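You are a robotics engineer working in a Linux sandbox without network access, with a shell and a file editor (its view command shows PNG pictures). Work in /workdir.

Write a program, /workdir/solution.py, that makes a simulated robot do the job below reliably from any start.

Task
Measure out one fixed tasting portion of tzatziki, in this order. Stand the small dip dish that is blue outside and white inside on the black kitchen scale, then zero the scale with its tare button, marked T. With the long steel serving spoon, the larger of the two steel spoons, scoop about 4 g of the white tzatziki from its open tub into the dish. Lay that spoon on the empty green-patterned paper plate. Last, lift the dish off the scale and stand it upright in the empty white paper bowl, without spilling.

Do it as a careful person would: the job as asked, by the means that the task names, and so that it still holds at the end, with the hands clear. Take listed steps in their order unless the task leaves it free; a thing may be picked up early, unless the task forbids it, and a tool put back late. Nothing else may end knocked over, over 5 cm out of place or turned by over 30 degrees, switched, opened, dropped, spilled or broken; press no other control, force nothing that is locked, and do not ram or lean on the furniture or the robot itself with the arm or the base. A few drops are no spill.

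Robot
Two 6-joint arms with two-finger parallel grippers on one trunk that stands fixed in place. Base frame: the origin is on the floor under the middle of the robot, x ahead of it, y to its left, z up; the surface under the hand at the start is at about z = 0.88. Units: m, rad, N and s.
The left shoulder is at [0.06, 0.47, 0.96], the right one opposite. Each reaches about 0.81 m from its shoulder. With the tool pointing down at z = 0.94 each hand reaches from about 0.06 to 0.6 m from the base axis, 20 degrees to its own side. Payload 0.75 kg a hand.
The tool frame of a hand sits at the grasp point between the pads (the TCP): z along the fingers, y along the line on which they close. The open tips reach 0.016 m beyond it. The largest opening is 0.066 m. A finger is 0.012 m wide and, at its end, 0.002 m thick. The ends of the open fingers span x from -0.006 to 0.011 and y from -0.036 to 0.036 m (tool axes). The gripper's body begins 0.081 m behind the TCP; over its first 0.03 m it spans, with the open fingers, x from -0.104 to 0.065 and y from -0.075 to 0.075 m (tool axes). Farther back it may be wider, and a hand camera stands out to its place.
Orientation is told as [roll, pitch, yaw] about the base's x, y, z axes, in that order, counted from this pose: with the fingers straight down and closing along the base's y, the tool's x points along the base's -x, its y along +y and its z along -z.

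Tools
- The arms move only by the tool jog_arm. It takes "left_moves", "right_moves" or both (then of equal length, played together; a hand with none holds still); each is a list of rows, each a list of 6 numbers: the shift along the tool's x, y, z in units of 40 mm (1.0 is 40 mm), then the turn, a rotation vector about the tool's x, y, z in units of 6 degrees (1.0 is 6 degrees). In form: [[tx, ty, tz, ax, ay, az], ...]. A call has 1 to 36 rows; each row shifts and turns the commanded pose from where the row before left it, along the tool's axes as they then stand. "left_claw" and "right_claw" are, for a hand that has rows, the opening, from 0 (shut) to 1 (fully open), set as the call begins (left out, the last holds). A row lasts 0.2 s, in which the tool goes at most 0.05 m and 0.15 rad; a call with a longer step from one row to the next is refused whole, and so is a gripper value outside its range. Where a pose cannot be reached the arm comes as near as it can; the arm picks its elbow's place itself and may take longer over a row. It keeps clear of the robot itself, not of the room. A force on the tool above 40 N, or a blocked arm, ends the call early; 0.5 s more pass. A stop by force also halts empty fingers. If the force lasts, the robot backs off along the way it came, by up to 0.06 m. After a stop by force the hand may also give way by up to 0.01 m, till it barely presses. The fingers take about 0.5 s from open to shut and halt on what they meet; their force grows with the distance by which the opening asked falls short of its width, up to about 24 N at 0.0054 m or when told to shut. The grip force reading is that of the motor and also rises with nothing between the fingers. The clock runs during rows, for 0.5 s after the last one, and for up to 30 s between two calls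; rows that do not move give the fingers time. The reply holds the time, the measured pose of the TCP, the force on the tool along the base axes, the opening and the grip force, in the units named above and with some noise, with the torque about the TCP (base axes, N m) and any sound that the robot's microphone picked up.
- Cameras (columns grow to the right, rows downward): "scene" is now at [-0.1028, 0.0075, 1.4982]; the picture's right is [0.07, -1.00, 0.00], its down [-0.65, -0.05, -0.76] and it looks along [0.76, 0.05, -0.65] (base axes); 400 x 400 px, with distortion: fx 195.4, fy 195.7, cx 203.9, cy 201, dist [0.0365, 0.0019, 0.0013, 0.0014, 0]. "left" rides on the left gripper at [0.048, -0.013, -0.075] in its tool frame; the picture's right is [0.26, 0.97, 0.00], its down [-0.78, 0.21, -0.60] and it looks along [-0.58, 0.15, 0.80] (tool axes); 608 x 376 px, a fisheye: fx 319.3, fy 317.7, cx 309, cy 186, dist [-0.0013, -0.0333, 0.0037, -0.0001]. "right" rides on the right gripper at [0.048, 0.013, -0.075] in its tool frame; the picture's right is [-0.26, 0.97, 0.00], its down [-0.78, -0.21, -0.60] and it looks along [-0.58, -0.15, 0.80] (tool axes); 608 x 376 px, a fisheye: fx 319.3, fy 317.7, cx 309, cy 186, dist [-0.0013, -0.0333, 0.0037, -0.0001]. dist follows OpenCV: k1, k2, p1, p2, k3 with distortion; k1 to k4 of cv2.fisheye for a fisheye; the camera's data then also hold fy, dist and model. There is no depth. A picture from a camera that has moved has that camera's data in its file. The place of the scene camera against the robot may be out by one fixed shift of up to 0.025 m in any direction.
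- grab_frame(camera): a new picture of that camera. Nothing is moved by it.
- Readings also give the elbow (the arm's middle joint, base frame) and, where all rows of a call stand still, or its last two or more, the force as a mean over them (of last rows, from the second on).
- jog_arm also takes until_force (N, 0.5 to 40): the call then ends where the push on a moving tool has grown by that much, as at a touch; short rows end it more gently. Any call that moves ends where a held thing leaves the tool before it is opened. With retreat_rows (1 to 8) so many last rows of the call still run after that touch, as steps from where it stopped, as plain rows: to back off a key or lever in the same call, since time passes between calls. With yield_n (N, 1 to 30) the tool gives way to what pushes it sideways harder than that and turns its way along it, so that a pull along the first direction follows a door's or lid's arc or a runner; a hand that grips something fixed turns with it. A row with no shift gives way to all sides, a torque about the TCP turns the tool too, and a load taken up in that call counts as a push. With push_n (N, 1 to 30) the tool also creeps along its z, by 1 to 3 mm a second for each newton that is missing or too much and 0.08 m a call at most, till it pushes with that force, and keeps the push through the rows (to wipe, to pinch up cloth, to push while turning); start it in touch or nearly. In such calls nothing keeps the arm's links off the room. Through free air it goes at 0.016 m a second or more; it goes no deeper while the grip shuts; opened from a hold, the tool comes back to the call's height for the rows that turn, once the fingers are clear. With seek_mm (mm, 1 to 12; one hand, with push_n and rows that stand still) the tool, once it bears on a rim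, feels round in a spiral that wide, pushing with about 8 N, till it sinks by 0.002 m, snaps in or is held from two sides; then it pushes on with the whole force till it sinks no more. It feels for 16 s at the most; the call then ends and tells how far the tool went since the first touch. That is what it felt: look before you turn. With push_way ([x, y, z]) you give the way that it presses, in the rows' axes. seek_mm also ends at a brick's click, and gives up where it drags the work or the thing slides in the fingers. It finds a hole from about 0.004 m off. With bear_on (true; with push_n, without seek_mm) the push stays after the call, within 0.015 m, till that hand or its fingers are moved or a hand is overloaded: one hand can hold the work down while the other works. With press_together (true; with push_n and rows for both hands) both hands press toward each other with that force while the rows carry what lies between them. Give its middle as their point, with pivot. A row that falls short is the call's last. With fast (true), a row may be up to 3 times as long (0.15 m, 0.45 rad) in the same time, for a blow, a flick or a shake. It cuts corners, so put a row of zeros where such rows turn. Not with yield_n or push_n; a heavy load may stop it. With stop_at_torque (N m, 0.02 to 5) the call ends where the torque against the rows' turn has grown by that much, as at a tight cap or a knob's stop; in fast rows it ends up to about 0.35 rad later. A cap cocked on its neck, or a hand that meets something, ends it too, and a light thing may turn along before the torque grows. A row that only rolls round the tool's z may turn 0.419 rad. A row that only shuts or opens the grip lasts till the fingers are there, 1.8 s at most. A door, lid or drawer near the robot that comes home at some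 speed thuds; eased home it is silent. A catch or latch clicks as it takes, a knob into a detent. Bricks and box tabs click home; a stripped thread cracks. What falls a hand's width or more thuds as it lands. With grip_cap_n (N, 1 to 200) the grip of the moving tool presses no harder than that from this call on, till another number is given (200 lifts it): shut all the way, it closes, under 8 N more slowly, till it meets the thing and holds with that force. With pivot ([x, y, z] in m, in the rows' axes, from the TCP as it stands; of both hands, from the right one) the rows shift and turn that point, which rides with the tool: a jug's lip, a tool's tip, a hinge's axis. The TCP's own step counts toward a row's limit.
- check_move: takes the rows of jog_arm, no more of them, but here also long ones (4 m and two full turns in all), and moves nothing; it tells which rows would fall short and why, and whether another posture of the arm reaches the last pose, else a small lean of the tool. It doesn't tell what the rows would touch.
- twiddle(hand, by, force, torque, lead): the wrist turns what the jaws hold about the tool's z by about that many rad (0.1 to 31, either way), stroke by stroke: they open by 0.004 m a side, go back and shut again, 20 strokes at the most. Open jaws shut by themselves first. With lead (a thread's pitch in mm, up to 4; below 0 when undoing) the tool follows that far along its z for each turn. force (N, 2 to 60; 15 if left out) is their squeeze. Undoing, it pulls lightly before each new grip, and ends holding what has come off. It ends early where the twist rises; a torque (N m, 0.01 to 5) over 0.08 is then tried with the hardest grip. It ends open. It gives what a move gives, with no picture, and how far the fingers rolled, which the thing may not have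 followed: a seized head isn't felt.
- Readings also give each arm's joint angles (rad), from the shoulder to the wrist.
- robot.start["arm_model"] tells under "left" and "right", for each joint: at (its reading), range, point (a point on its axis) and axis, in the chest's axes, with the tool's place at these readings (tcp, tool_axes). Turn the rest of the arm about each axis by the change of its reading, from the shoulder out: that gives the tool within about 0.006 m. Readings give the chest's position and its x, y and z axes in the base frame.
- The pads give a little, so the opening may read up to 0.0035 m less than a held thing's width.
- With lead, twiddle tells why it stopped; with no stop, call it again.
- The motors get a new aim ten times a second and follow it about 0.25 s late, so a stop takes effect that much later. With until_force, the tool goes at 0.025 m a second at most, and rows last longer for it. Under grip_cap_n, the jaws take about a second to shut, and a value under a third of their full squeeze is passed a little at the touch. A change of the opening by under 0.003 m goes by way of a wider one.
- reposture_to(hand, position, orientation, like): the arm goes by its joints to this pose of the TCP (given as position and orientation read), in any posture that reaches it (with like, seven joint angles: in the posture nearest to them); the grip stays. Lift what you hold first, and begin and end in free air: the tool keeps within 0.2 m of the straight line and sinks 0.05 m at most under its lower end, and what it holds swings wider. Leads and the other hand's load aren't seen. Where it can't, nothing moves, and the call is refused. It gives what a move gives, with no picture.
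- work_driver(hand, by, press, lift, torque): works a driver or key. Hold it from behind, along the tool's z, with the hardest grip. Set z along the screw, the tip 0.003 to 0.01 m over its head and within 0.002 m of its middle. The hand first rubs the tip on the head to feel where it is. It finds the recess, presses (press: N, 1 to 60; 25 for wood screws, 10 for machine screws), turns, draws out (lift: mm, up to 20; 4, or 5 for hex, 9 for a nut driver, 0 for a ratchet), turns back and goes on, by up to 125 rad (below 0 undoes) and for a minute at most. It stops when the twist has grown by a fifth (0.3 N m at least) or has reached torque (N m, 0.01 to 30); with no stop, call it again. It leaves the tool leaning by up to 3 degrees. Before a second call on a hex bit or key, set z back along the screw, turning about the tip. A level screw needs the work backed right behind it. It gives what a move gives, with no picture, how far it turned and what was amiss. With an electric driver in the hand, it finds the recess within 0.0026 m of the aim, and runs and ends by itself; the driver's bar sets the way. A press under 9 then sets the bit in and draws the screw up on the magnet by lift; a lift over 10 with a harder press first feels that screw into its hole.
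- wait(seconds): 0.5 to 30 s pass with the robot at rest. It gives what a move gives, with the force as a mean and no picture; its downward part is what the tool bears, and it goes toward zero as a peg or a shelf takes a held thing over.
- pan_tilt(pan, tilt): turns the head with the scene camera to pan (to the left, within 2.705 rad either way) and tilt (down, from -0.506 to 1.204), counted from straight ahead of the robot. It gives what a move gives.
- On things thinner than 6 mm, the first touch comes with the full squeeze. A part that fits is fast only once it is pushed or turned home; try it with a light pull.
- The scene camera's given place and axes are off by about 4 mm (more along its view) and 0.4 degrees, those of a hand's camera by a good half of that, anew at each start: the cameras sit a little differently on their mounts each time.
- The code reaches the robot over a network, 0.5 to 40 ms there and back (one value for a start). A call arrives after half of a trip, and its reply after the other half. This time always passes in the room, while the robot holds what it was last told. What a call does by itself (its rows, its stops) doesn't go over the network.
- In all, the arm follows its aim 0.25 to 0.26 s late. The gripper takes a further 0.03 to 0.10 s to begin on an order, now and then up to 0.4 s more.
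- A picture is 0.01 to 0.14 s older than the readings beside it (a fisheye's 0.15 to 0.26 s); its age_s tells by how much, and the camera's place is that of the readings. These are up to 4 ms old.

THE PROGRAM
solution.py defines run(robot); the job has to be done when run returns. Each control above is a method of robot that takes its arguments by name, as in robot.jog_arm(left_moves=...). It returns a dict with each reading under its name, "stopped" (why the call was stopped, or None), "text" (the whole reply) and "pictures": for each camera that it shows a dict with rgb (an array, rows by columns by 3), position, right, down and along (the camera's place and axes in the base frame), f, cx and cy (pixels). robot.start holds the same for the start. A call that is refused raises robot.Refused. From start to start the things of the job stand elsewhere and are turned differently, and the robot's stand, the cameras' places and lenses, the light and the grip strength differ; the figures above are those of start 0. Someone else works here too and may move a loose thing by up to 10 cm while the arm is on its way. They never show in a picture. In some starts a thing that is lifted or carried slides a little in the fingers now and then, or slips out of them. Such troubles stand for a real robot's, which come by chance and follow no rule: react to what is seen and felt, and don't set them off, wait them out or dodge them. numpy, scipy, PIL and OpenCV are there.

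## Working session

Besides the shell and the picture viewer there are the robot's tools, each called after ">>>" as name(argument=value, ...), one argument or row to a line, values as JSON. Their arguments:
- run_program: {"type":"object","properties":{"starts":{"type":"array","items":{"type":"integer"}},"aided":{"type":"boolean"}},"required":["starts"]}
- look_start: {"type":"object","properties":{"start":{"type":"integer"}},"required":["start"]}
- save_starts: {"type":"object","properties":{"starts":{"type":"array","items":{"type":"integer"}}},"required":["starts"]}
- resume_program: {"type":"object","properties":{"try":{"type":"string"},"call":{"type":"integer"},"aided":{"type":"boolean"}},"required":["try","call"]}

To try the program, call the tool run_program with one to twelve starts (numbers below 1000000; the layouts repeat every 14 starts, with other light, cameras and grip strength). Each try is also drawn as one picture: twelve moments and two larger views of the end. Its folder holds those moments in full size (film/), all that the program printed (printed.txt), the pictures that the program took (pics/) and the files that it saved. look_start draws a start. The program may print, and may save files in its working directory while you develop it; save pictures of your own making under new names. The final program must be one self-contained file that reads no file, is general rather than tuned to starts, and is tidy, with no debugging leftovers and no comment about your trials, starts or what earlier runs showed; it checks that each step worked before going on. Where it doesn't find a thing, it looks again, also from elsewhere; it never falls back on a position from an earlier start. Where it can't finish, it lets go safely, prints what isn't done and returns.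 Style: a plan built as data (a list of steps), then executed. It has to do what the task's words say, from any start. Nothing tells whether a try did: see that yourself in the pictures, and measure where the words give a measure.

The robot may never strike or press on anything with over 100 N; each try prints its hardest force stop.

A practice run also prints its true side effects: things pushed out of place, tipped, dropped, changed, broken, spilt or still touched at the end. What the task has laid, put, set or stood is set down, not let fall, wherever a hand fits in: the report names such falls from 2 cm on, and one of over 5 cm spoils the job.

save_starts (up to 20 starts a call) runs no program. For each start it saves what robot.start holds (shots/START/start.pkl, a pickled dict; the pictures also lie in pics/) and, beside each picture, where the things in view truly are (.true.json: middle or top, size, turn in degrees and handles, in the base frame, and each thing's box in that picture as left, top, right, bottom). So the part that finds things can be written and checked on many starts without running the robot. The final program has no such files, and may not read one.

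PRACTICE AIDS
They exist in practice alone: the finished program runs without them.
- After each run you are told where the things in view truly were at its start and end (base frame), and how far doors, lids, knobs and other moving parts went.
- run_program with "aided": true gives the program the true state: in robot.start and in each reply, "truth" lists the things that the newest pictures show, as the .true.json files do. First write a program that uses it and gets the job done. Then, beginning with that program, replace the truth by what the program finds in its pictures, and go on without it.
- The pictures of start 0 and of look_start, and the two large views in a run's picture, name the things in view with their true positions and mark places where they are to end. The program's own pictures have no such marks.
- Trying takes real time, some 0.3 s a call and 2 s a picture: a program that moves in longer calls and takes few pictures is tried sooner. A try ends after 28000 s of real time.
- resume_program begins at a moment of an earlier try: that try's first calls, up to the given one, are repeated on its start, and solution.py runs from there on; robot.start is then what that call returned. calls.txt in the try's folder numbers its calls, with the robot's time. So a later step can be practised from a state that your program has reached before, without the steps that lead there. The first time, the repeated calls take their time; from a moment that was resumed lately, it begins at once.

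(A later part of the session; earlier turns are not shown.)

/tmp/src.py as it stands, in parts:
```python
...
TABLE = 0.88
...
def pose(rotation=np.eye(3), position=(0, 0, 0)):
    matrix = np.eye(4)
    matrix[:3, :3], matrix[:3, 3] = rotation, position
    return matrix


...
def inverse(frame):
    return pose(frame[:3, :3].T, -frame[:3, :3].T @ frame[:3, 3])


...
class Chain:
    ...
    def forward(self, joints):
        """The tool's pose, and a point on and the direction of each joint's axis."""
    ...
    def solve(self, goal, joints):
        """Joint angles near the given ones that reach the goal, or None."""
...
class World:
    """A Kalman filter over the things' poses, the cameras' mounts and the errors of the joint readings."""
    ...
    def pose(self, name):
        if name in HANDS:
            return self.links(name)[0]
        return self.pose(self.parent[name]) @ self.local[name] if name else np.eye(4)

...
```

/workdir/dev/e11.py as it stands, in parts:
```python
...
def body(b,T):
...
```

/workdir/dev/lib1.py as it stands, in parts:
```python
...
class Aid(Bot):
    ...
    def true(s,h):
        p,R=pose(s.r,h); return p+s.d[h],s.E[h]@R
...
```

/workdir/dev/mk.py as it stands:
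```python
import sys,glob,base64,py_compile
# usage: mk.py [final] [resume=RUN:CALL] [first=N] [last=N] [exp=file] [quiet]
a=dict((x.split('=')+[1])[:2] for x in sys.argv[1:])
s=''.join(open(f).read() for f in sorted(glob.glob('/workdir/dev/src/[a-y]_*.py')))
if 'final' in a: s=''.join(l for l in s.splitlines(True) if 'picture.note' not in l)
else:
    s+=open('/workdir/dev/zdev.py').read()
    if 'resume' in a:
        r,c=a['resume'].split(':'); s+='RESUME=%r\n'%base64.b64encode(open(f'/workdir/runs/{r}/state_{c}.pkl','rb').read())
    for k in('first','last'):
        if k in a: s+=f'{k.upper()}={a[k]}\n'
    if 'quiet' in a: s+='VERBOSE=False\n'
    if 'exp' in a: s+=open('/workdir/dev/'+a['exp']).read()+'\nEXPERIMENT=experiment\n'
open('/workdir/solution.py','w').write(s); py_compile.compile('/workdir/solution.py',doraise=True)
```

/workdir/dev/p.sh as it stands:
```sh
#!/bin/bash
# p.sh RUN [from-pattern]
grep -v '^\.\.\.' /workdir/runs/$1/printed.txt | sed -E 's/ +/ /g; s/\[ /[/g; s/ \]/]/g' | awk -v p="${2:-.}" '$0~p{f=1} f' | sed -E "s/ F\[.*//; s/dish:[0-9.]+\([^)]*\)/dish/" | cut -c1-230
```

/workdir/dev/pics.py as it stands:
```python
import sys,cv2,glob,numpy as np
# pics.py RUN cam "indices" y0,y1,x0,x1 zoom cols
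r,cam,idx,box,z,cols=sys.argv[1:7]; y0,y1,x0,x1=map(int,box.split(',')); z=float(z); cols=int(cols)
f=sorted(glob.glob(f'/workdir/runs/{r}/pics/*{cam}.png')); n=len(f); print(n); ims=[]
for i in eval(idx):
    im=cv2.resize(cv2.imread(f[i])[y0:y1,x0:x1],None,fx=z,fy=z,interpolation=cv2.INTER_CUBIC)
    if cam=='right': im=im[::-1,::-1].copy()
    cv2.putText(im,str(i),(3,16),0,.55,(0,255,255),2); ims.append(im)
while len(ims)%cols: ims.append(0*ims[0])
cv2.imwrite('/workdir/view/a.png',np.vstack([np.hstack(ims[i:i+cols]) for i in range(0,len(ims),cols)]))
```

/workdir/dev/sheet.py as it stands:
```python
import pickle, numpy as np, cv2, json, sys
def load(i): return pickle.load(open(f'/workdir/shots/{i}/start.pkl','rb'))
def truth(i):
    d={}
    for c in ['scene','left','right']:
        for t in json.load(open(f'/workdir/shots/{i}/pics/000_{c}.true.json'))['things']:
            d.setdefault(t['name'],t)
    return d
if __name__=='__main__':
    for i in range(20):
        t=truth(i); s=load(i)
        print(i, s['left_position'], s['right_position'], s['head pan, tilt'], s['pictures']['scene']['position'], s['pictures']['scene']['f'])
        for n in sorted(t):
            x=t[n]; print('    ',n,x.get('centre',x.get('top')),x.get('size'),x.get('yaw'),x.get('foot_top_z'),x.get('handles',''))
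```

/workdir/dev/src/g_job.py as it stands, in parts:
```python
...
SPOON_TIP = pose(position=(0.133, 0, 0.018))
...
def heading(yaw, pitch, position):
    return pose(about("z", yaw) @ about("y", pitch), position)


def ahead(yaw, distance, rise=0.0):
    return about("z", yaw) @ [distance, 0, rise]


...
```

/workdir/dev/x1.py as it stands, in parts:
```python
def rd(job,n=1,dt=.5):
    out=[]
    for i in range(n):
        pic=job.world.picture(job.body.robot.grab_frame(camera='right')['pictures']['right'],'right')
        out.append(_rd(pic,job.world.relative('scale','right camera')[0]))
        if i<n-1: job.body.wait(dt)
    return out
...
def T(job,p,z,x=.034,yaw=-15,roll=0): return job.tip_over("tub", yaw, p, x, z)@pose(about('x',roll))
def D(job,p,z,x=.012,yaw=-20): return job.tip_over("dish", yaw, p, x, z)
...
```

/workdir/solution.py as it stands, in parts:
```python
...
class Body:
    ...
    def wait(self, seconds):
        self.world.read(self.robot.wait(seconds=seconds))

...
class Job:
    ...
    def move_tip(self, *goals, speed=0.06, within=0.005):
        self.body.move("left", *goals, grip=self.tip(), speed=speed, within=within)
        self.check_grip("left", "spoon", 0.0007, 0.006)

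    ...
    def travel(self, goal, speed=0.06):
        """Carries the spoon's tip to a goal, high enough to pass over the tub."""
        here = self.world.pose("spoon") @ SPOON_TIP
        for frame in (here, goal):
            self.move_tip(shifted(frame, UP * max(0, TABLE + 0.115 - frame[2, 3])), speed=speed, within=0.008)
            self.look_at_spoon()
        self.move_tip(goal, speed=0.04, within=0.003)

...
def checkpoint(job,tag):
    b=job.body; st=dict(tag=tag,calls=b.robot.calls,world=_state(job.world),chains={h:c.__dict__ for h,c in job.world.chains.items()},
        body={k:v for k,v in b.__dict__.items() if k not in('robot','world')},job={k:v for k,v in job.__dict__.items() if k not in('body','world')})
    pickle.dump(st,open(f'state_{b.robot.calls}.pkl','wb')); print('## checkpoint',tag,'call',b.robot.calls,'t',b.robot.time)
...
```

View /workdir/runs/035_start1/film.png

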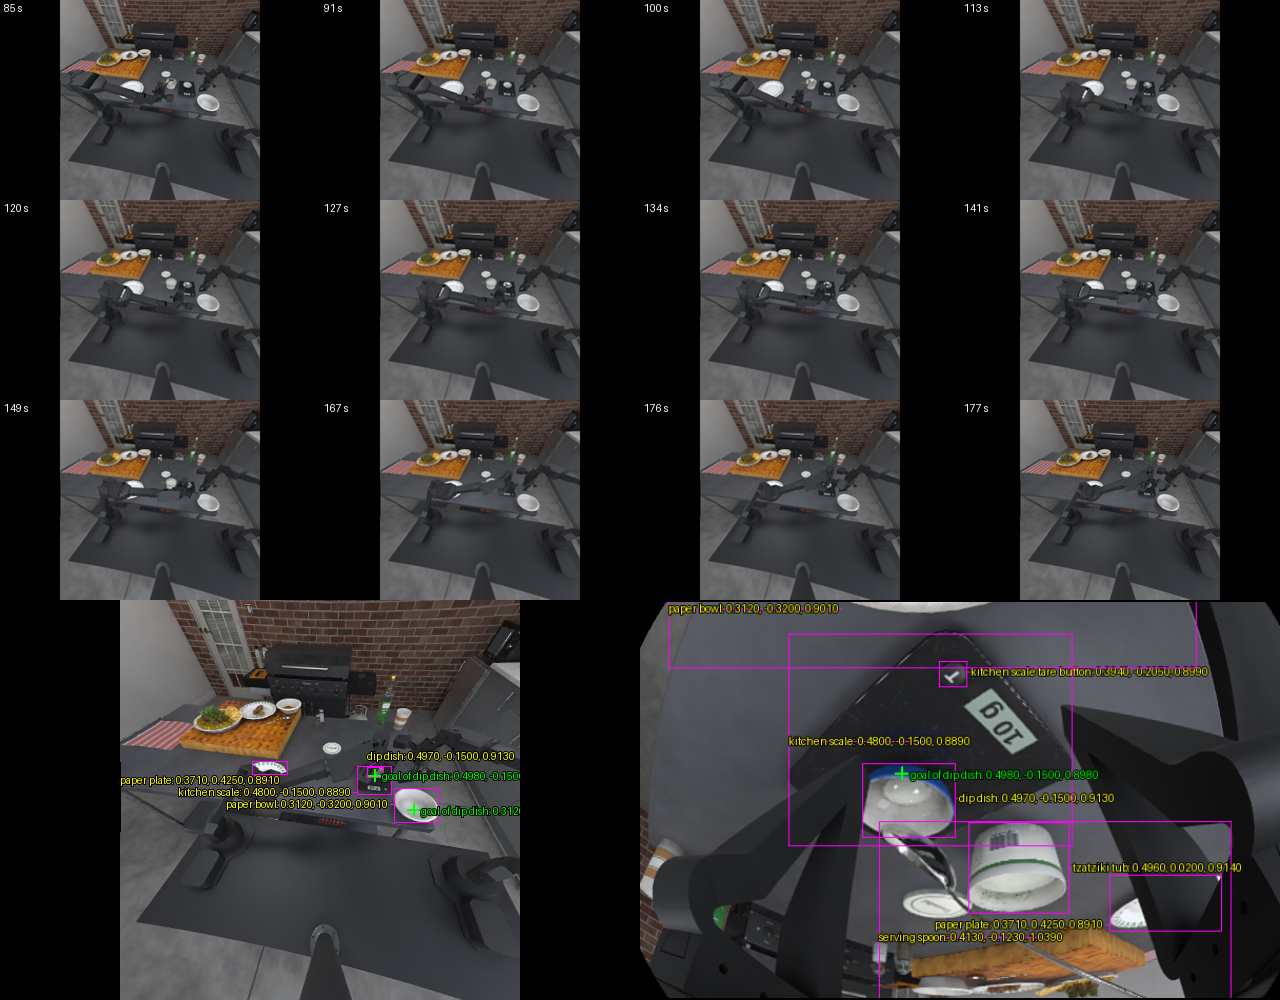

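```bash
cd /workdir/dev; cat > r1.py <<'E'
from off import *
import json
st=pickle.load(open('/workdir/runs/035_start1/state_91.pkl','rb')); w=World(load(1)); w.__dict__.update(pickle.loads(st['world']))
tip=w.local['spoon']@SPOON_TIP; ch=w.chains['left']; j0=w.joints['left']; print(tip, j0, ch.limits)
def row(pos,yaw,beyond,h,pitches):
    j=j0; out=[]
    for p in pitches:
        j2=ch.solve(heading(yaw,p,[*(pos+ahead(yaw,beyond))[:2],TABLE+h])@inverse(tip),j)
        if j2 is None: out.append(None); continue
        j=j2; pts=ch.forward(j)[1]; out.append((np.linalg.norm(pts[4]-pts[1]),np.degrees(j[4]),np.degrees(j[3])))
    return out
for s in (1,3,10,11,2):
    t={x['name']:x for x in json.load(open(f'/workdir/shots/{s}/pics/000_scene.true.json'))}
    for n,pos in(('dish',np.array(t['kitchen scale']['centre'])+[.018,0,0]),('tub',np.array(t['tzatziki tub']['centre']))):
        print(s,n,pos)
        for yaw in (-75,-60,-45,-30,-15,0):
            print('  ',yaw,' | '.join('   --        ' if r is None else '%.3f %3d %4d'%r for r in row(pos,yaw,.012,.066,(15,25,35,45,55,65))))
E
python3 r1.py
```

```text
[[-0.01  1.    0.03 -0.  ]
 [-0.09 -0.03  1.   -0.  ]
 [ 1.    0.01  0.09  0.25]
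 [ 0.    0.    0.    1.  ]] [ 1.52  0.57  1.5  -1.64  1.14  0.47] [[-3.05 -1.82  0.03 -3.05 -1.83 -3.05]
 [ 3.05  1.22  3.11  3.05  2.2   3.05]]Traceback (most recent call last):
  File "/workdir/dev/r1.py", line 13, in <module>
    t={x['name']:x for x in json.load(open(f'/workdir/shots/{s}/pics/000_scene.true.json'))}
       ~^^^^^^^^
TypeError: string indices must be integers, not 'str'
```

```bash
cd /workdir/dev; sed -i "s|json.load(open(f'/workdir/shots/{s}/pics/000_scene.true.json'))}|json.load(open(f'/workdir/shots/{s}/pics/000_scene.true.json'))['things']}|" r1.py; python3 r1.py | tail -n +6
```

```text
1 dish [ 0.5  -0.15  0.89]
   -75    --         |    --         | 0.474 -38 -122 | 0.537 -53 -147 |    --         |    --        
   -60    --         |    --         | 0.438 -17 -150 | 0.510 -40 -169 | 0.587 -70 -174 |    --        
   -45 0.346  40 -143 | 0.386  22 -111 | 0.446  23  -47 | 0.516  43  -20 | 0.591  72  -10 |    --        
   -30 0.414  54 -107 | 0.446  46  -85 | 0.494  47  -58 | 0.553  60  -36 |    --         |    --        
   -15 0.514  70  -87 | 0.535  68  -73 | 0.570  71  -57 |    --         |    --         |    --        
   0    --         |    --         |    --         |    --         |    --         |    --        
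1 tub [0.5  0.02 0.91]
   -75    --         |    --         | 0.407 -56 -114 | 0.464 -60 -134 | 0.525 -72 -149 | 0.589 -92 -160
   -60    --         |    --         | 0.347 -32 -117 | 0.419 -42 -147 | 0.493 -60 -162 | 0.568 -82 -169
   -45 0.204  43 -174 | 0.257  13 -165 |    --         |    --         |    --         |    --        
   -30 0.251  56 -121 | 0.293  40  -98 | 0.354  36  -64 | 0.424  45  -36 | 0.497  61  -20 | 0.571  83  -12
   -15 0.346  70  -95 | 0.375  62  -81 | 0.419  60  -64 | 0.473  64  -46 | 0.533  74  -31 | 0.595  95  -21
   0 0.456  84  -81 | 0.474  80  -72 | 0.503  79  -61 | 0.540  83  -49 | 0.584  93  -37 |    --        
3 dish [ 0.5  -0.1   0.89]
   -75    --         |    --         | 0.449 -42 -118 | 0.511 -53 -142 | 0.579 -74 -157 |    --        
   -60    --         |    --         | 0.406 -18 -135 | 0.479 -38 -163 | 0.556 -63 -171 |    --        
   -45 0.302  42 -150 | 0.345  20 -122 | 0.407  19  -46 | 0.480  39  -17 | 0.556  64   -9 |    --        
   -30 0.366  55 -111 | 0.399  44  -90 | 0.451  43  -61 | 0.513  54  -37 | 0.581  75  -23 |    --        
   -15 0.464  70  -90 | 0.487  66  -76 | 0.524  66  -60 | 0.571  75  -44 |    --         |    --        
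   0 0.575  88  -80 | 0.590  88  -70 |    --         |    --         |    --         |    --        
3 tub [0.51 0.07 0.91]
   -75    --         |    --         |    --         | 0.464 -66 -132 | 0.521 -75 -146 | 0.581 -92 -158
   -60    --         |    --         | 0.344 -41 -115 | 0.412 -48 -141 | 0.484 -62 -157 | 0.556 -81 -166
   -45    --         |    --         | 0.311  14   26 | 0.389  35    8 | 0.467  55    3 | 0.545  77    1
   -30 0.212  53 -129 | 0.260  34 -103 | 0.326  31  -60 | 0.399  42  -31 | 0.475  58  -16 | 0.550  79   -9
   -15 0.301  69  -99 | 0.334  59  -84 | 0.383  56  -65 | 0.441  59  -46 | 0.505  70  -30 | 0.570  88  -19
   0 0.410  82  -83 | 0.430  77  -74 | 0.463  75  -62 | 0.505  77  -49 | 0.552  85  -36 | 0.603 105  -27
10 dish [ 0.65 -0.2   0.89]
   -75    --         |    --         |    --         |    --         |    --         |    --        
   -60    --         | 0.512 -19 -102 | 0.566 -35 -151 |    --         |    --         |    --        
   -45 0.464  23 -160 | 0.501   7  -76 | 0.556  29  -12 |    --         |    --         |    --        
   -30 0.505  37 -109 | 0.537  33  -73 | 0.587  47  -38 |    --         |    --         |    --        
   -15 0.588  58  -83 |    --         |    --         |    --         |    --         |    --        
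   0    --         |    --         |    --         |    --         |    --         |    --        
10 tub [0.63 0.   0.91]
   -75    --         |    --         | 0.527 -62 -120 | 0.576 -73 -137 |    --         |    --        
   -60    --         |    --         | 0.458 -39 -120 | 0.521 -52 -145 | 0.591 -76 -159 |    --        
   -45    --         |    --         | 0.421 -16 -146 | 0.493 -39 -168 | 0.571 -66 -174 |    --        
   -30 0.326  41 -144 | 0.367  22 -113 | 0.428  23  -49 | 0.499  41  -20 | 0.574  68  -11 |    --        
   -15 0.395  55 -108 | 0.427  46  -87 | 0.476  46  -60 | 0.536  58  -38 | 0.602  83  -24 |    --        
   0 0.495  71  -88 | 0.517  68  -74 | 0.552  70  -59 | 0.596  82  -44 |    --         |    --        
11 dish [ 0.5  -0.25  0.89]
   -75    --         |    --         | 0.534 -36 -136 | 0.598 -63 -157 |    --         |    --        
   -60    --         |    --         | 0.510  21    3 | 0.580  51    1 |    --         |    --        
   -45 0.439  36 -128 | 0.474  25  -89 | 0.528  33  -41 | 0.594  60  -20 |    --         |    --        
   -30 0.512  53  -97 | 0.540  50  -74 | 0.583  58  -50 |    --         |    --         |    --        
   -15    --         |    --         |    --         |    --         |    --         |    --        
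   0    --         |    --         |    --         |    --         |    --         |    --        
11 tub [ 0.56 -0.08  0.91]
   -75    --         |    --         | 0.488 -50 -119 | 0.545 -60 -140 |    --         |    --        
   -60    --         |    --         | 0.434 -26 -127 | 0.504 -43 -156 | 0.578 -69 -167 |    --        
   -45 0.315  38 -168 | 0.358  12 -150 | 0.420  14  -21 | 0.493  38   -6 | 0.571  65   -3 |    --        
   -30 0.359  48 -122 | 0.396  35  -95 | 0.451  36  -58 | 0.516  49  -32 | 0.588  74  -18 |    --        
   -15 0.448  64  -96 | 0.474  58  -79 | 0.516  59  -59 | 0.567  69  -42 |    --         |    --        
   0 0.556  81  -82 | 0.573  80  -70 | 0.601  86  -58 |    --         |    --         |    --        
2 dish [ 0.5  -0.2   0.89]
   -75    --         |    --         | 0.502 -36 -128 | 0.566 -55 -152 |    --         |    --        
   -60    --         |    --         | 0.473  18   14 | 0.544  44    5 |    --         |    --        
   -45 0.392  38 -136 | 0.430  23 -100 | 0.486  28  -45 | 0.554  49  -21 |    --         |    --        
   -30 0.463  53 -102 | 0.492  47  -80 | 0.538  51  -55 | 0.595  69  -34 |    --         |    --        
   -15 0.563  71  -84 | 0.584  72  -69 |    --         |    --         |    --         |    --        
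   0    --         |    --         |    --         |    --         |    --         |    --        
2 tub [0.54 0.03 0.91]
   -75    --         |    --         |    --         | 0.492 -64 -133 | 0.551 -76 -148 |    --        
   -60    --         |    --         | 0.374 -36 -116 | 0.442 -45 -144 | 0.514 -62 -159 | 0.588 -87 -168
   -45    --         |    --         | 0.344  12   17 | 0.421  34    4 | 0.499  56    2 | 0.578  83    1
   -30 0.255  51 -130 | 0.299  33 -105 | 0.362  30  -61 | 0.434  42  -30 | 0.509  60  -16 | 0.584  86   -9
   -15 0.341  66 -100 | 0.372  57  -85 | 0.420  54  -64 | 0.477  59  -44 | 0.540  73  -29 | 0.605 102  -19
   0 0.449  80  -84 | 0.469  76  -74 | 0.501  75  -61 | 0.542  79  -48 | 0.589  91  -36 |    --        
```

```bash
cd /workdir/runs; for r in 005 006 008 009 010 015; do echo "== $r"; sed -n '/^def body/,$p' ${r}_start0/solution.py | grep -n -i -E "spoon|left" | cut -c1-200 | head -16; grep "serving spoon" ${r}_start0/printed.txt | sed -E "s/.*'centre': //; s/, 'foot.*//" | head -12 | tr '\n' ';'; echo; done
```

```text
== 005
4:    sp=V(T['serving spoon']['centre']); sp[2]=.88
5:    b.go('left',sp+[-.05,0,.15],ypr(0,10)); b.cal('left')
8:    b.to('left',g+[0,0,.05],G,claw=.6,n=2); b.snap('left')
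9:    b.to('left',g+[0,0,.01],G,n=3,step=.015); b.snap('left')
10:    b.to('left',g,G,n=3,step=.01); b.snap('left')
11:    b.grip('left',0); b.tell('serving spoon',cam='left')
12:    b.to('left',g+[0,0,.1],G,step=.015,n=2); b.tell('serving spoon',cam='left'); b.tell('serving spoon')
[0.365, 0.134, 0.89], 'yaw': 0.0, 'tilt': 2;[0.354, 0.134, 0.952], 'yaw': 2.0, 'tilt': 34;[0.354, 0.134, 0.952], 'yaw': 2.0, 'tilt': 34;
== 006
4:    sp=V(T['serving spoon']['centre']); sp[2]=.88
5:    b.go('left',sp+[-.05,0,.15],ypr(0,10)); b.cal('left')
8:    b.to('left',g+[0,0,.05],G,claw=.45,n=1)
9:    b.to('left',g+[0,0,.012],G,n=3,step=.015); b.snap('left')
10:    c,C=b.cmd['left']
11:    r=b.robot.jog_arm(left_moves=rows_between(c,C,c+[0,0,-.025],C,step=.002),until_force=5); b.r=r
12:    print(r['text'][:500]); print('corner z',(b.true('left')[0]+b.true('left')[1]@corner)[2])
13:    b.cmd['left']=pose(r,'left')
14:    r=b.robot.jog_arm(left_moves=[[0]*6]*8,push_n=3,push_way=[float(v) for v in C.T@[0,0,-1]]); b.r=r
15:    print(r['text'][:500]); print('corner z',(b.true('left')[0]+b.true('left')[1]@corner)[2])
16:    b.cmd['left']=pose(r,'left')
17:    b.snap('left')
18:    b.grip('left',0); b.tell('serving spoon',cam='left'); print('corner z',(b.true('left')[0]+b.true('left')[1]@corner)[2])
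19:    b.to('left',g+[0,0,.1],G,step=.015,n=2); b.tell('serving spoon',cam='left'); b.r=b.robot.wait(seconds=10); b.tell('serving spoon')
[0.365, 0.134, 0.89], 'yaw': 0.0, 'tilt': 0;[0.361, 0.134, 0.984], 'yaw': 2.0, 'tilt': 12;[0.361, 0.133, 0.986], 'yaw': 2.0, 'tilt': 12;
== 008

== 009

== 010

== 015
3:    sp=V(T['serving spoon']['centre']); sp[2]=.88
4:    b.go('left',sp+[-.05,0,.15],ypr(0,10)); b.cal('left')
8:        b.tell(); t=T['serving spoon']; sp=V(t['centre']); sp[2]=.88; Z=Rz(t['yaw'])
12:        b.to('left',g+[0,0,.05],G,claw=.45,n=1)
13:        b.to('left',g+[0,0,.012],G,n=3,step=.015)
14:        c,C=b.cmd['left']
15:        r=b.robot.jog_arm(left_moves=rows_between(c,C,c+[0,0,-.025],C,step=.002),until_force=5); b.r=r
16:        b.cmd['left']=pose(r,'left'); g=b.true('left')[0]
17:        b.grip('left',0); b.snap('right',f'{gx} shut')
18:        b.to('left',g+[0,0,.03],G,step=.01); b.tell('serving spoon',cam='right')
19:        b.to('left',g+[0,0,.13],G,step=.015,n=1); b.tell('serving spoon',cam='right'); b.snap('left')
20:        c,C=b.cmd['left']
22:            b.go('left',c+[0,0,.04],C,step=.045,still=0); b.go('left',c,C,step=.045,still=0)
23:        b.r=b.robot.wait(seconds=5); b.tell('serving spoon',cam='right'); b.hold(); print('IN HAND',b.inp*1000,b.inR[:,0],b.r['left_width'])
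24:        b.to('left',g+[0,0,.012],G,step=.008,n=2); b.to('left',g+[0,0,.003],G,step=.004,n=1)
25:        b.grip('left',.45); b.to('left',g+[0,0,.08],G)
[0.365, 0.133, 0.89], 'size': [0.268, 0.057, 0.021], 'yaw': 0.0, 'tilt': 0;[0.362, 0.14, 0.905], 'yaw': 1.0, 'tilt': 1;[0.362, 0.134, 1.014], 'yaw': 1.0, 'tilt': 1;[0.36, 0.135, 1.029], 'yaw': 1.0, 'tilt': 3;[0.364, 0.135, 0.89], 'size': [0.268, 0.057, 0.021], 'yaw': 1.0, 'tilt': 2;[0.361, 0.142, 0.901], 'yaw': 4.0, 'tilt': 8;[0.345, 0.138, 0.972], 'yaw': 4.0, 'tilt': 46;[0.341, 0.136, 0.981], 'yaw': 1.0, 'tilt': 51;[0.362, 0.14, 0.89], 'size': [0.268, 0.057, 0.021], 'yaw': 4.0, 'tilt': 1;[0.36, 0.148, 0.901], 'yaw': 5.0, 'tilt': 7;[0.312, 0.123, 0.886], 'yaw': 4.0, 'tilt': 11;[0.312, 0.123, 0.886], 'yaw': 4.0, 'tilt': 11;
```

```bash
cd /workdir/dev; python3 - <<'E'
import pickle,glob
for r in ['016_start1','018_start1','019_start1','020_start1','027_start1','016_start3','016_start11','027_start0','017_start0']:
    try: L=pickle.load(open(f'/workdir/runs/{r}/log.pkl','rb'))
    except Exception as e: print(r,e); continue
    last={}; out=[]
    for l in L:
        for n,t in l['truth'].items():
            if n in('paper bowl','paper plate','tzatziki tub','kitchen scale') :
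                c=tuple(t['centre'])
                if n in last and max(abs(a-b) for a,b in zip(c,last[n][0]))>.002: out.append((n,last[n],c,l['call']))
                last[n]=(c,l['call'])
    print(r,L[0]['call'],L[-1]['call'],out)
E
./p.sh 020_start1 | head -60 | cut -c1-170
```

```text
== find the things
## checkpoint survey call 0 t 0.0
 m c1 left n1 to[270. 420. 1120.] miss[1.2 2.5 -0.8][-0.8 0.1 -0.1] w66.1
 m c2 right n1 to[270. -420. 1120.] miss[-0.8 -0.9 0.5][0.7 -0. 0.1] w66.1
 L0 c3 t6 scene 
 SEARCH scene plate ('1.00', array([390.3, 427.3, 880.]), '')
 SEARCH scene bowl ('1.00', array([331.5, -285.7, 880.]), '')
 SEARCH scene tub ('1.00', array([518. , 25.1, 880.]), '')
 SEARCH scene dish ('1.00', array([323.4, -24. , 880.]), '')
 SEARCH scene scale ('0.91', array([501.8, -145.1, 880.]), '')
 SEARCH scene spoon ('0.77', array([334.9, 135.9, 880.]), '')
 L1 c4 t6 left plate:1.00 spoon:0.92(tip[-1.9 -1.5 0.6] yaw0.6 pitch-0.0/0)
 L2 c5 t6 right bowl:0.96 scale:0.67
== stand the dish on the scale
## checkpoint move_dish call 5 t 6.5
 L3 c6 t6 scene plate:1.00 bowl:1.00 tub:1.00 dish scale:0.91 spoon:0.77(tip[-0.6 -0.8 0.5] yaw0.3 pitch-0.0/0)
 m c9 right n2 to[258.2 -27.8 1017.7] miss[-2.2 1.1 -1.6][-0.3 0.3 0.3] w66.1
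 L4 c10 t16 right plate:1.00 tub:0.79 dish spoon:0.66(tip[-0.1 -0.2 0.3] yaw0.4 pitch-0.1/0)
 m c11 right n1 to[252.2 -32.2 939.7] miss[2.1 -0.1 3.8][0.2 -0.1 -0.3] w66.1
 L5 c12 t18 right plate:0.85 tub:0.95 dish [scale 0.3] spoon:0.79(tip[0.6 0.1 0.4] yaw0.4 pitch-0.2/0)
 m c14 right n1 to[252.9 -32.5 936.] miss[0.8 0.6 1.4][0.4 -0.2 0.2] w30.0
 m c15 right n1 to[261.1 -32.5 909.2] miss[-1. -0.1 -2.1][-0.1 -0.1 0.2] w30.0
 m c18 right n2 to[260.9 -30.9 928.7] miss[0.3 0.2 0.9][-0.1 -0.1 0.1] w9.1
 L6 c19 t26 right tub:0.98 dish
 m c20 right n1 to[299. -33.9 914.] miss[0.1 0.4 -0.3][0.5 -0. -0.4] w9.1
 m c21 right n1 to[497.2 -154.6 914.] miss[-2. -0.1 2.][0.6 0.6 0.1] w9.1
 L7 c22 t31 scene plate:1.00 bowl:1.00 tub:1.00 [dish 0.4]([-2.2 -1.4 -1.1] tilt1/1) scale:0.71 spoon:0.77(tip[0.4 0. 0.5] yaw0.4 pitch-0.2/0)
 L8 c23 t31 right dish scale:0.70
 m c25 right n2 to[496.2 -154. 906.2] miss[-0.1 1.1 -0.5][-0. -0. 0.1] w9.1
 m c26 right n1 to[496.2 -154. 896.2] miss[-0. -0.2 1.6][-0.3 -0.1 0.1] w9.1
 m c28 right n1 to[437.2 -151.7 952.9] miss[-0.8 -2.5 -5.2][-0.5 0.8 0.] w23.2
 m c30 right n1 to[437.2 -151.7 1022.9] miss[-3.2 -2.5 -0.6][0.1 0.1 -0.] w66.1
 L9 c31 t41 right plate:0.85 tub:0.97 dish scale:0.88 spoon:0.82(tip[1.3 0.5 0.6] yaw0.4 pitch-0.2/0)
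== zero the scale
## checkpoint tare call 31 t 41.0
 m c32 right n1 to[318.3 -284.2 1088.1] miss[3.7 0.9 1.9][0.3 -0.3 0.2] w66.1
 L10 c33 t43 right tub:0.97 dish scale:0.84
 display 86 (86 0.91, 88 0.89)
 m c34 right n1 to[391.5 -208.7 951.1] miss[-1.9 1. 0.3][0.3 -0. 0.] w66.1
 L11 c35 t45 right [bowl 0.3] dish scale:0.85
 m c37 right n1 to[391.5 -208.7 910.1] miss[0.4 0.9 -0.6][0.1 0.1 -0.] w0.0
 m c38 right n1 to[391.5 -208.7 896.1] miss[0.3 0.5 3.7][0.3 -0.2 0.] w0.0
 m c39 right n1 to[391.5 -208.7 961.1] miss[-1.5 -2.8 -5.2][-0.5 0.2 -0.3] w0.0
 m c41 right n1 to[317.3 -283.5 1088.1] miss[1.1 -0.4 1.1][0.2 -0.1 0.4] w66.1
 L12 c42 t56 right [plate 0.3] tub:0.97 dish scale:0.86
 display 0 (0 0.95, 8 0.86)
== pick up the serving spoon
## checkpoint take_spoon call 42 t 56.3
 L13 c43 t56 scene plate:1.00 [bowl 1.0] tub:1.00 dish scale:0.90 spoon:0.77(tip[1.8 0.5 0.7] yaw0.3 pitch-0.2/0)
 m c45 left n1 to[263.6 129.2 1049.4] miss[-7.1 -6.6 -4.2][0.6 -0.7 -0.3] w66.1
 L14 c46 t61 left plate:1.00 tub:1.00 scale:0.71 spoon:0.92(tip[2.1 0.2 1.] yaw0.1 pitch-0.3/0)
 m c47 left n1 to[175.2 128.9 1021.1] miss[-0.8 -0.6 1.3][-0.1 -0.1 0.2] w66.1
 L15 c48 t64 left [bowl 1.0] tub:0.99 dish [scale 1.0] spoon:0.84(tip[2.3 0.3 1.] yaw0.0 pitch-0.3/0)
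 m c49 left n1 to[151. 129.9 946.] miss[0.7 -1.4 1.4][-0.1 -0. 0.1] w66.1
 L16 c50 t66 left [bowl 0.9] tub:0.91 dish scale:0.73 spoon:0.68(tip[2.2 0.7 0.8] yaw0.1 pitch-0.3/0)
 m c52 left n1 to[154. 130.2 898.] miss[-0.6 -2. -0.3][-0. -0.1 0.1] w46.0
 L17 c53 t70 left [bowl 0.7] tub:0.88 [dish 1.0]([0.2 0.4 -0.2] tilt0/0) [scale 1.0] spoon:0.81(tip[2.5 0.8 0.4] yaw0.1 pitch-0.2/0)
 m c54 left n1 to[196.3 130.4 881.2] miss[0.3 1.2 0.5][-0.1 0.4 0.1] w46.0
Traceback (most recent call last):
 File "solution.py", line 1236, in runTraceback (most recent call last):
  File "<stdin>", line 7, in <module>
AttributeError: 'list' object has no attribute 'items'
```

```bash
cd /workdir/dev; sed -n '/^def body/,$p' ../runs/015_start0/solution.py | sed -n 5,11p | cut -c1-200; cat xl.py > x1.py; cat >> x1.py <<'E'
import time
def experiment(job):
    t0=time.time(); P=lambda *a: print(*a,'| sim %.0f real %.0f'%(job.body.robot.time,time.time()-t0))
    d=lambda p,z: D(job,p,z,.008,-30)
    job.move_tip(d(20,.07),speed=.04,within=.004); job.move_tip(d(23,.066),speed=.03,within=.02)
    for p in np.arange(24,44,1.):
        job.move_tip(d(p,.066),speed=.03,within=.02); g=rd(job)[0]; P('A',p,g)
        if g and g>=3: break
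    for p in np.arange(p-2,46,1.5):
        job.move_tip(d(p-10,.075),speed=.1,within=.03); r=rd(job,2); P('back',r)
        job.move_tip(d(p-10,.115),speed=.06,within=.03); r2=rd(job,2); P('high',r2)
        if (r2[0] or 0)>=5 and (r[0] or 0)>=5: break
        job.move_tip(d(p-10,.07),speed=.04,within=.005); job.move_tip(d(p,.066),speed=.04,within=.03); P('B',p,rd(job))
    job.move_tip(d(15,.115),speed=.06,within=.03); job.travel(T(job,15,.09,.02,-25)); P('away',rd(job,2)); checkpoint(job,'away')
    job.move_tip(T(job,35,.075,.01,-25),T(job,62,.07,0,-25),speed=.08,within=.02); job.body.wait(3); P('dump',rd(job))
    job.move_tip(T(job,15,.09,.02,-25),speed=.08); P('up',rd(job)); checkpoint(job,'dumped')
E
python3 mk.py resume=035_start1:91 exp=x1.py quiet
```

```text
    b.look([sp[0]-.04,sp[1]-.24,1.05],[sp[0]-.04,sp[1],.98])
    corner=V([.0095,0,.016])
    for gx,lean in((-.04,50),(-.06,50),(-.08,55),(-.02,50)):
        b.tell(); t=T['serving spoon']; sp=V(t['centre']); sp[2]=.88; Z=Rz(t['yaw'])
        print('=====',gx,lean,t)
        G=Z@ypr(0,lean)
        g=sp+Z@V([gx,0,0])-G@corner
```

>>> resume_program(
  try="035_start1",
  call=91,
  aided=true,
)

```text
start 1: the program ran to its end; ended at 168 s after 64 calls; force stops 0; side effects: serving spoon is still touched; picture: runs/036_start1/film.png
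truly, at the start (base frame, m): dip dish middle [0.302, -0.028, 0.895], turned 179.0 degrees; kitchen scale pan top [0.498, -0.15, 0.898], turned -90.0 degrees; kitchen scale tare button middle [0.394, -0.205, 0.899], slid to -0.0 (shut 0.0, open 0.002); serving spoon middle [0.315, 0.133, 0.89], turned 0.0 degrees; tzatziki tub middle [0.496, 0.02, 0.914], turned 97.0 degrees; paper plate middle [0.371, 0.425, 0.891], turned -17.0 degrees; paper bowl middle [0.31, -0.29, 0.901], turned -90.0 degrees; kitchen scale middle [0.48, -0.15, 0.889], turned -90.0 degrees
truly, at the end (base frame, m): dip dish middle [0.497, -0.15, 0.913], turned 179.0 degrees; kitchen scale pan top [0.498, -0.15, 0.898], turned -90.0 degrees; kitchen scale tare button middle [0.394, -0.205, 0.899], slid to -0.0 (shut 0.0, open 0.002); serving spoon middle [0.395, 0.069, 0.997], turned -25.0 degrees; tzatziki tub middle [0.496, 0.02, 0.914], turned 97.0 degrees; paper plate middle [0.371, 0.425, 0.891], turned -17.0 degrees; paper bowl middle [0.312, -0.32, 0.901], turned -89.0 degrees; kitchen scale middle [0.48, -0.15, 0.889], turned -90.0 degrees; tzatziki tub lid middle [0.7, 0.1, 0.885], turned -90.0 degrees
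truly, parts that move: kitchen scale tare button slides from 0 (shut) to 2 (open) mm: -0 at the start, -0 to -0 on the way, -0 at the end
poon:0.82(tip[ 3.7  1.4 -0.7] yaw0.2 pitch14.4/14)
  L1 c142 t148 left dish:0.98([ 0.2  0.5 -0.1] tilt0/0) scale:0.70 spoon:0.83(tip[ 1.8 -0.4  0.3] yaw0.2 pitch14.3/14)
  L2 c144 t152 right plate:0.71 tub:0.91 dish:0.90([ 0.2  0.4 -0.1] tilt0/0) scale:0.84 spoon:0.81(tip[ 2.1 -0.3  1.2] yaw0.1 pitch14.6/15)
  L3 c145 t152 left tub:1.00 dish:1.00([ 0.1  0.4 -0.1] tilt0/0) [scale 0.4] spoon:0.82(tip[ 1.7 -1.1  0.7] yaw-0.0 pitch14.9/15)
away [8, 8] | sim 155 real 244
## checkpoint away call 149 t 155.3
dump [8] | sim 163 real 326
up [8] | sim 168 real 361
## checkpoint dumped call 155 t 168.5
..............................................................................................................................................................................................................................................................................................................................................................................................................................................................................................................................................................................................................................................................................................................................................................................................................................................................................................................................................................................................................................................................................................................................................................................................................................................................................................................................................................................................................................................................................................................................................................................................................................................................................................................................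..............................................................................................................................................................................................................................................
```

```bash
cd /workdir/dev; ./p.sh 036_start1 | grep -vE '^ L' | cut -c1-200
```

```text
A 24.0 0 | sim 117 real 50
A 25.0 0 | sim 118 real 58
A 26.0 0 | sim 119 real 63
A 27.0 0 | sim 120 real 69
A 28.0 0 | sim 121 real 74
A 29.0 0 | sim 123 real 79
A 30.0 0 | sim 124 real 83
A 31.0 0 | sim 125 real 89
A 32.0 0 | sim 126 real 93
A 33.0 0 | sim 127 real 100
A 34.0 2 | sim 128 real 108
A 35.0 3 | sim 130 real 115
back [4, 5] | sim 132 real 134
high [5, 0] | sim 135 real 150
B 33.0 [5] | sim 140 real 178
back [7, 10] | sim 143 real 194
high [8, 8] | sim 146 real 208
away [8, 8] | sim 155 real 244
## checkpoint away call 149 t 155.3
dump [8] | sim 163 real 326
up [8] | sim 168 real 361
## checkpoint dumped call 155 t 168.5
```

```bash
cd /workdir/dev; python3 pics.py 036_start1 right "range(0,21)" 110,250,150,330 1.4 6
```

```text
28
```

View /workdir/view/a.png

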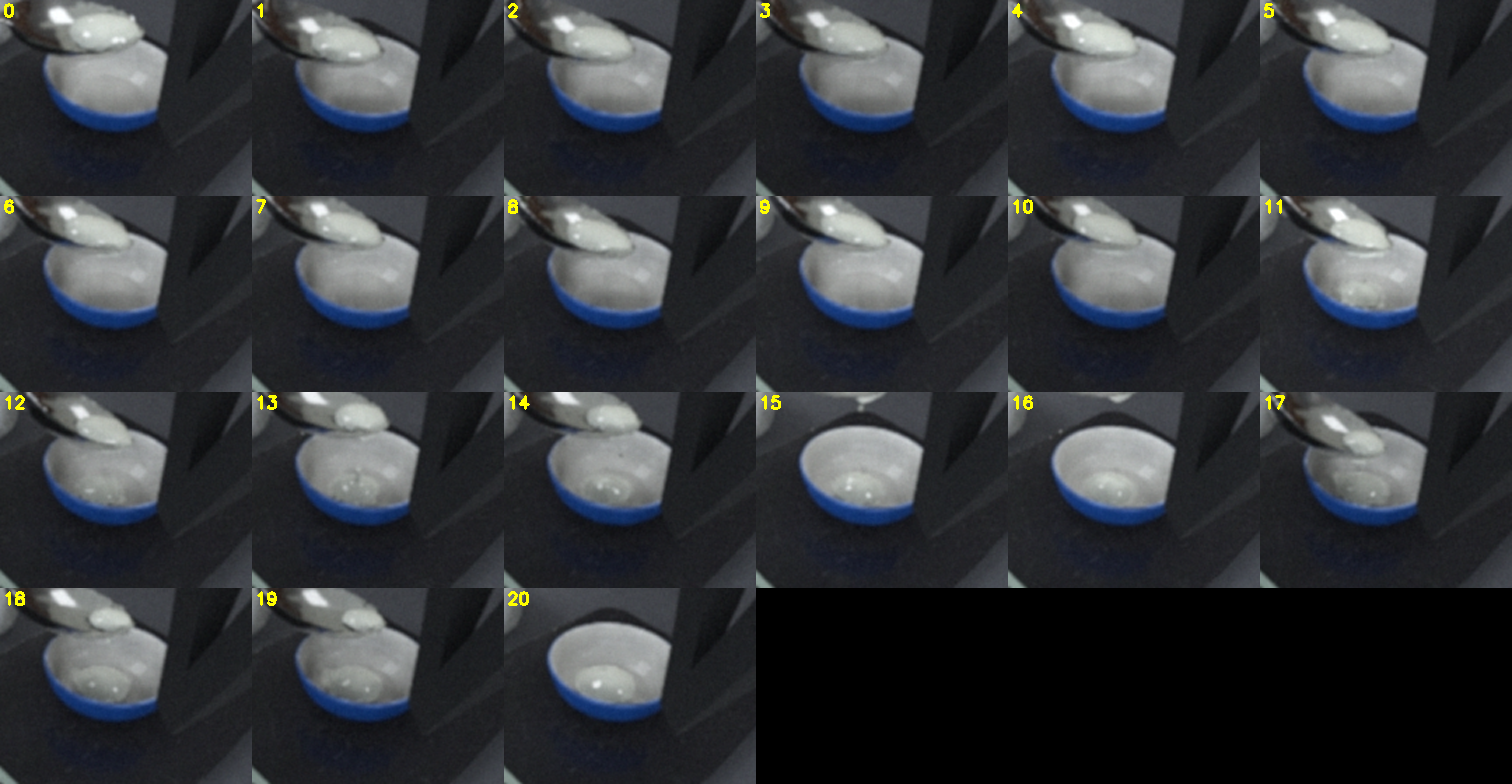

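```bash
cd /workdir/dev; cat xl.py > x1.py; cat >> x1.py <<'E'
import time
def experiment(job):
    t0=time.time(); P=lambda *a: print(*a,'| sim %.0f real %.0f'%(job.body.robot.time,time.time()-t0))
    d=lambda p,z=.067: D(job,p,z,.012,-30)
    job.move_tip(d(17,.07),speed=.04,within=.004); p=24; best=0
    while p<42:
        job.move_tip(d(p),d(p),d(p),d(p-7),speed=.11,within=.05); g=rd(job)[0]; best=max(best,g or 0)
        P('R',p,g,'back to %.1f'%-np.degrees(np.arcsin(job.world.pose('spoon')[2,0])),'tip',(job.world.pose('spoon')@SPOON_TIP)[:3,3]*1000-d(p)[:3,3]*1000)
        if best>=4: break
        p+=1.5 if best==0 else .6
    checkpoint(job,'four')
    job.move_tip(d(15,.075),speed=.06,within=.03); P('back',rd(job))
    job.move_tip(d(15,.115),speed=.06,within=.03); P('high',rd(job))
    job.move_tip(T(job,15,.115,.02,-25),speed=.06); P('away',rd(job,2)); checkpoint(job,'away')
E
python3 mk.py resume=035_start1:91 exp=x1.py quiet
```

```text
(no output)
```

>>> resume_program(
  try="035_start1",
  call=91,
  aided=true,
)

```text
start 1: the program ran to its end; ended at 134 s after 21 calls; force stops 0; side effects: spilled 7 ml or g; serving spoon is still touched; something was spilt; picture: runs/037_start1/film.png
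truly, at the start (base frame, m): dip dish middle [0.302, -0.028, 0.895], turned 179.0 degrees; kitchen scale pan top [0.498, -0.15, 0.898], turned -90.0 degrees; kitchen scale tare button middle [0.394, -0.205, 0.899], slid to -0.0 (shut 0.0, open 0.002); serving spoon middle [0.315, 0.133, 0.89], turned 0.0 degrees; tzatziki tub middle [0.496, 0.02, 0.914], turned 97.0 degrees; paper plate middle [0.371, 0.425, 0.891], turned -17.0 degrees; paper bowl middle [0.31, -0.29, 0.901], turned -90.0 degrees; kitchen scale middle [0.48, -0.15, 0.889], turned -90.0 degrees
truly, at the end (base frame, m): dip dish middle [0.497, -0.15, 0.913], turned 179.0 degrees; kitchen scale pan top [0.498, -0.15, 0.898], turned -90.0 degrees; kitchen scale tare button middle [0.394, -0.205, 0.899], slid to -0.0 (shut 0.0, open 0.002); serving spoon middle [0.397, 0.073, 1.021], turned -24.0 degrees; tzatziki tub middle [0.496, 0.02, 0.914], turned 97.0 degrees; paper plate middle [0.371, 0.425, 0.891], turned -17.0 degrees; paper bowl middle [0.312, -0.32, 0.901], turned -89.0 degrees; kitchen scale middle [0.48, -0.15, 0.889], turned -90.0 degrees; tzatziki tub lid middle [0.7, 0.1, 0.885], turned -90.0 degrees
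truly, parts that move: kitchen scale tare button slides from 0 (shut) to 2 (open) mm: -0 at the start, -0 to -0 on the way, -0 at the end
R 24 0 back to 16.6 tip [0.2 0.3 7.9] | sim 116 real 76
R 25.5 0 back to 18.5 tip [-1.6  2.5 -1.5] | sim 118 real 114
R 27.0 2 back to 20.0 tip [-0.1 -2.1  2.9] | sim 121 real 168
R 27.6 2 back to 20.7 tip [ 3.4  1.3 -0.7] | sim 123 real 200
R 28.200000000000003 4 back to 21.1 tip [-1.9  0.8  1.2] | sim 125 real 223
## checkpoint four call 103 t 124.7
back [4] | sim 126 real 237
high [4] | sim 128 real 252
away [4, 3] | sim 134 real 354
## checkpoint away call 112 t 133.8
........................................................................................................................................................................................................................................................................................................................................................................................................................................................................................................................................................................................................................................................................................................................................................................................................................................................................................................................................................................................................................................................................................................................................................................................................................................................................................................................................................................................................................................................................................................................................................................................................................................................................................................................................................................................................................................................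....................................................................................................................
```

```bash
cd /workdir/dev; ./p.sh 037_start1 | grep -vE '^ L' | cut -c1-200; python3 pics.py 037_start1 right "range(0,n)" 110,250,150,330 1.4 6
```

```text
R 24 0 back to 16.6 tip [0.2 0.3 7.9] | sim 116 real 76
R 25.5 0 back to 18.5 tip [-1.6 2.5 -1.5] | sim 118 real 114
R 27.0 2 back to 20.0 tip [-0.1 -2.1 2.9] | sim 121 real 168
R 27.6 2 back to 20.7 tip [3.4 1.3 -0.7] | sim 123 real 200
R 28.200000000000003 4 back to 21.1 tip [-1.9 0.8 1.2] | sim 125 real 223
## checkpoint four call 103 t 124.7
back [4] | sim 126 real 237
high [4] | sim 128 real 252
away [4, 3] | sim 134 real 354
## checkpoint away call 112 t 133.8
10
```

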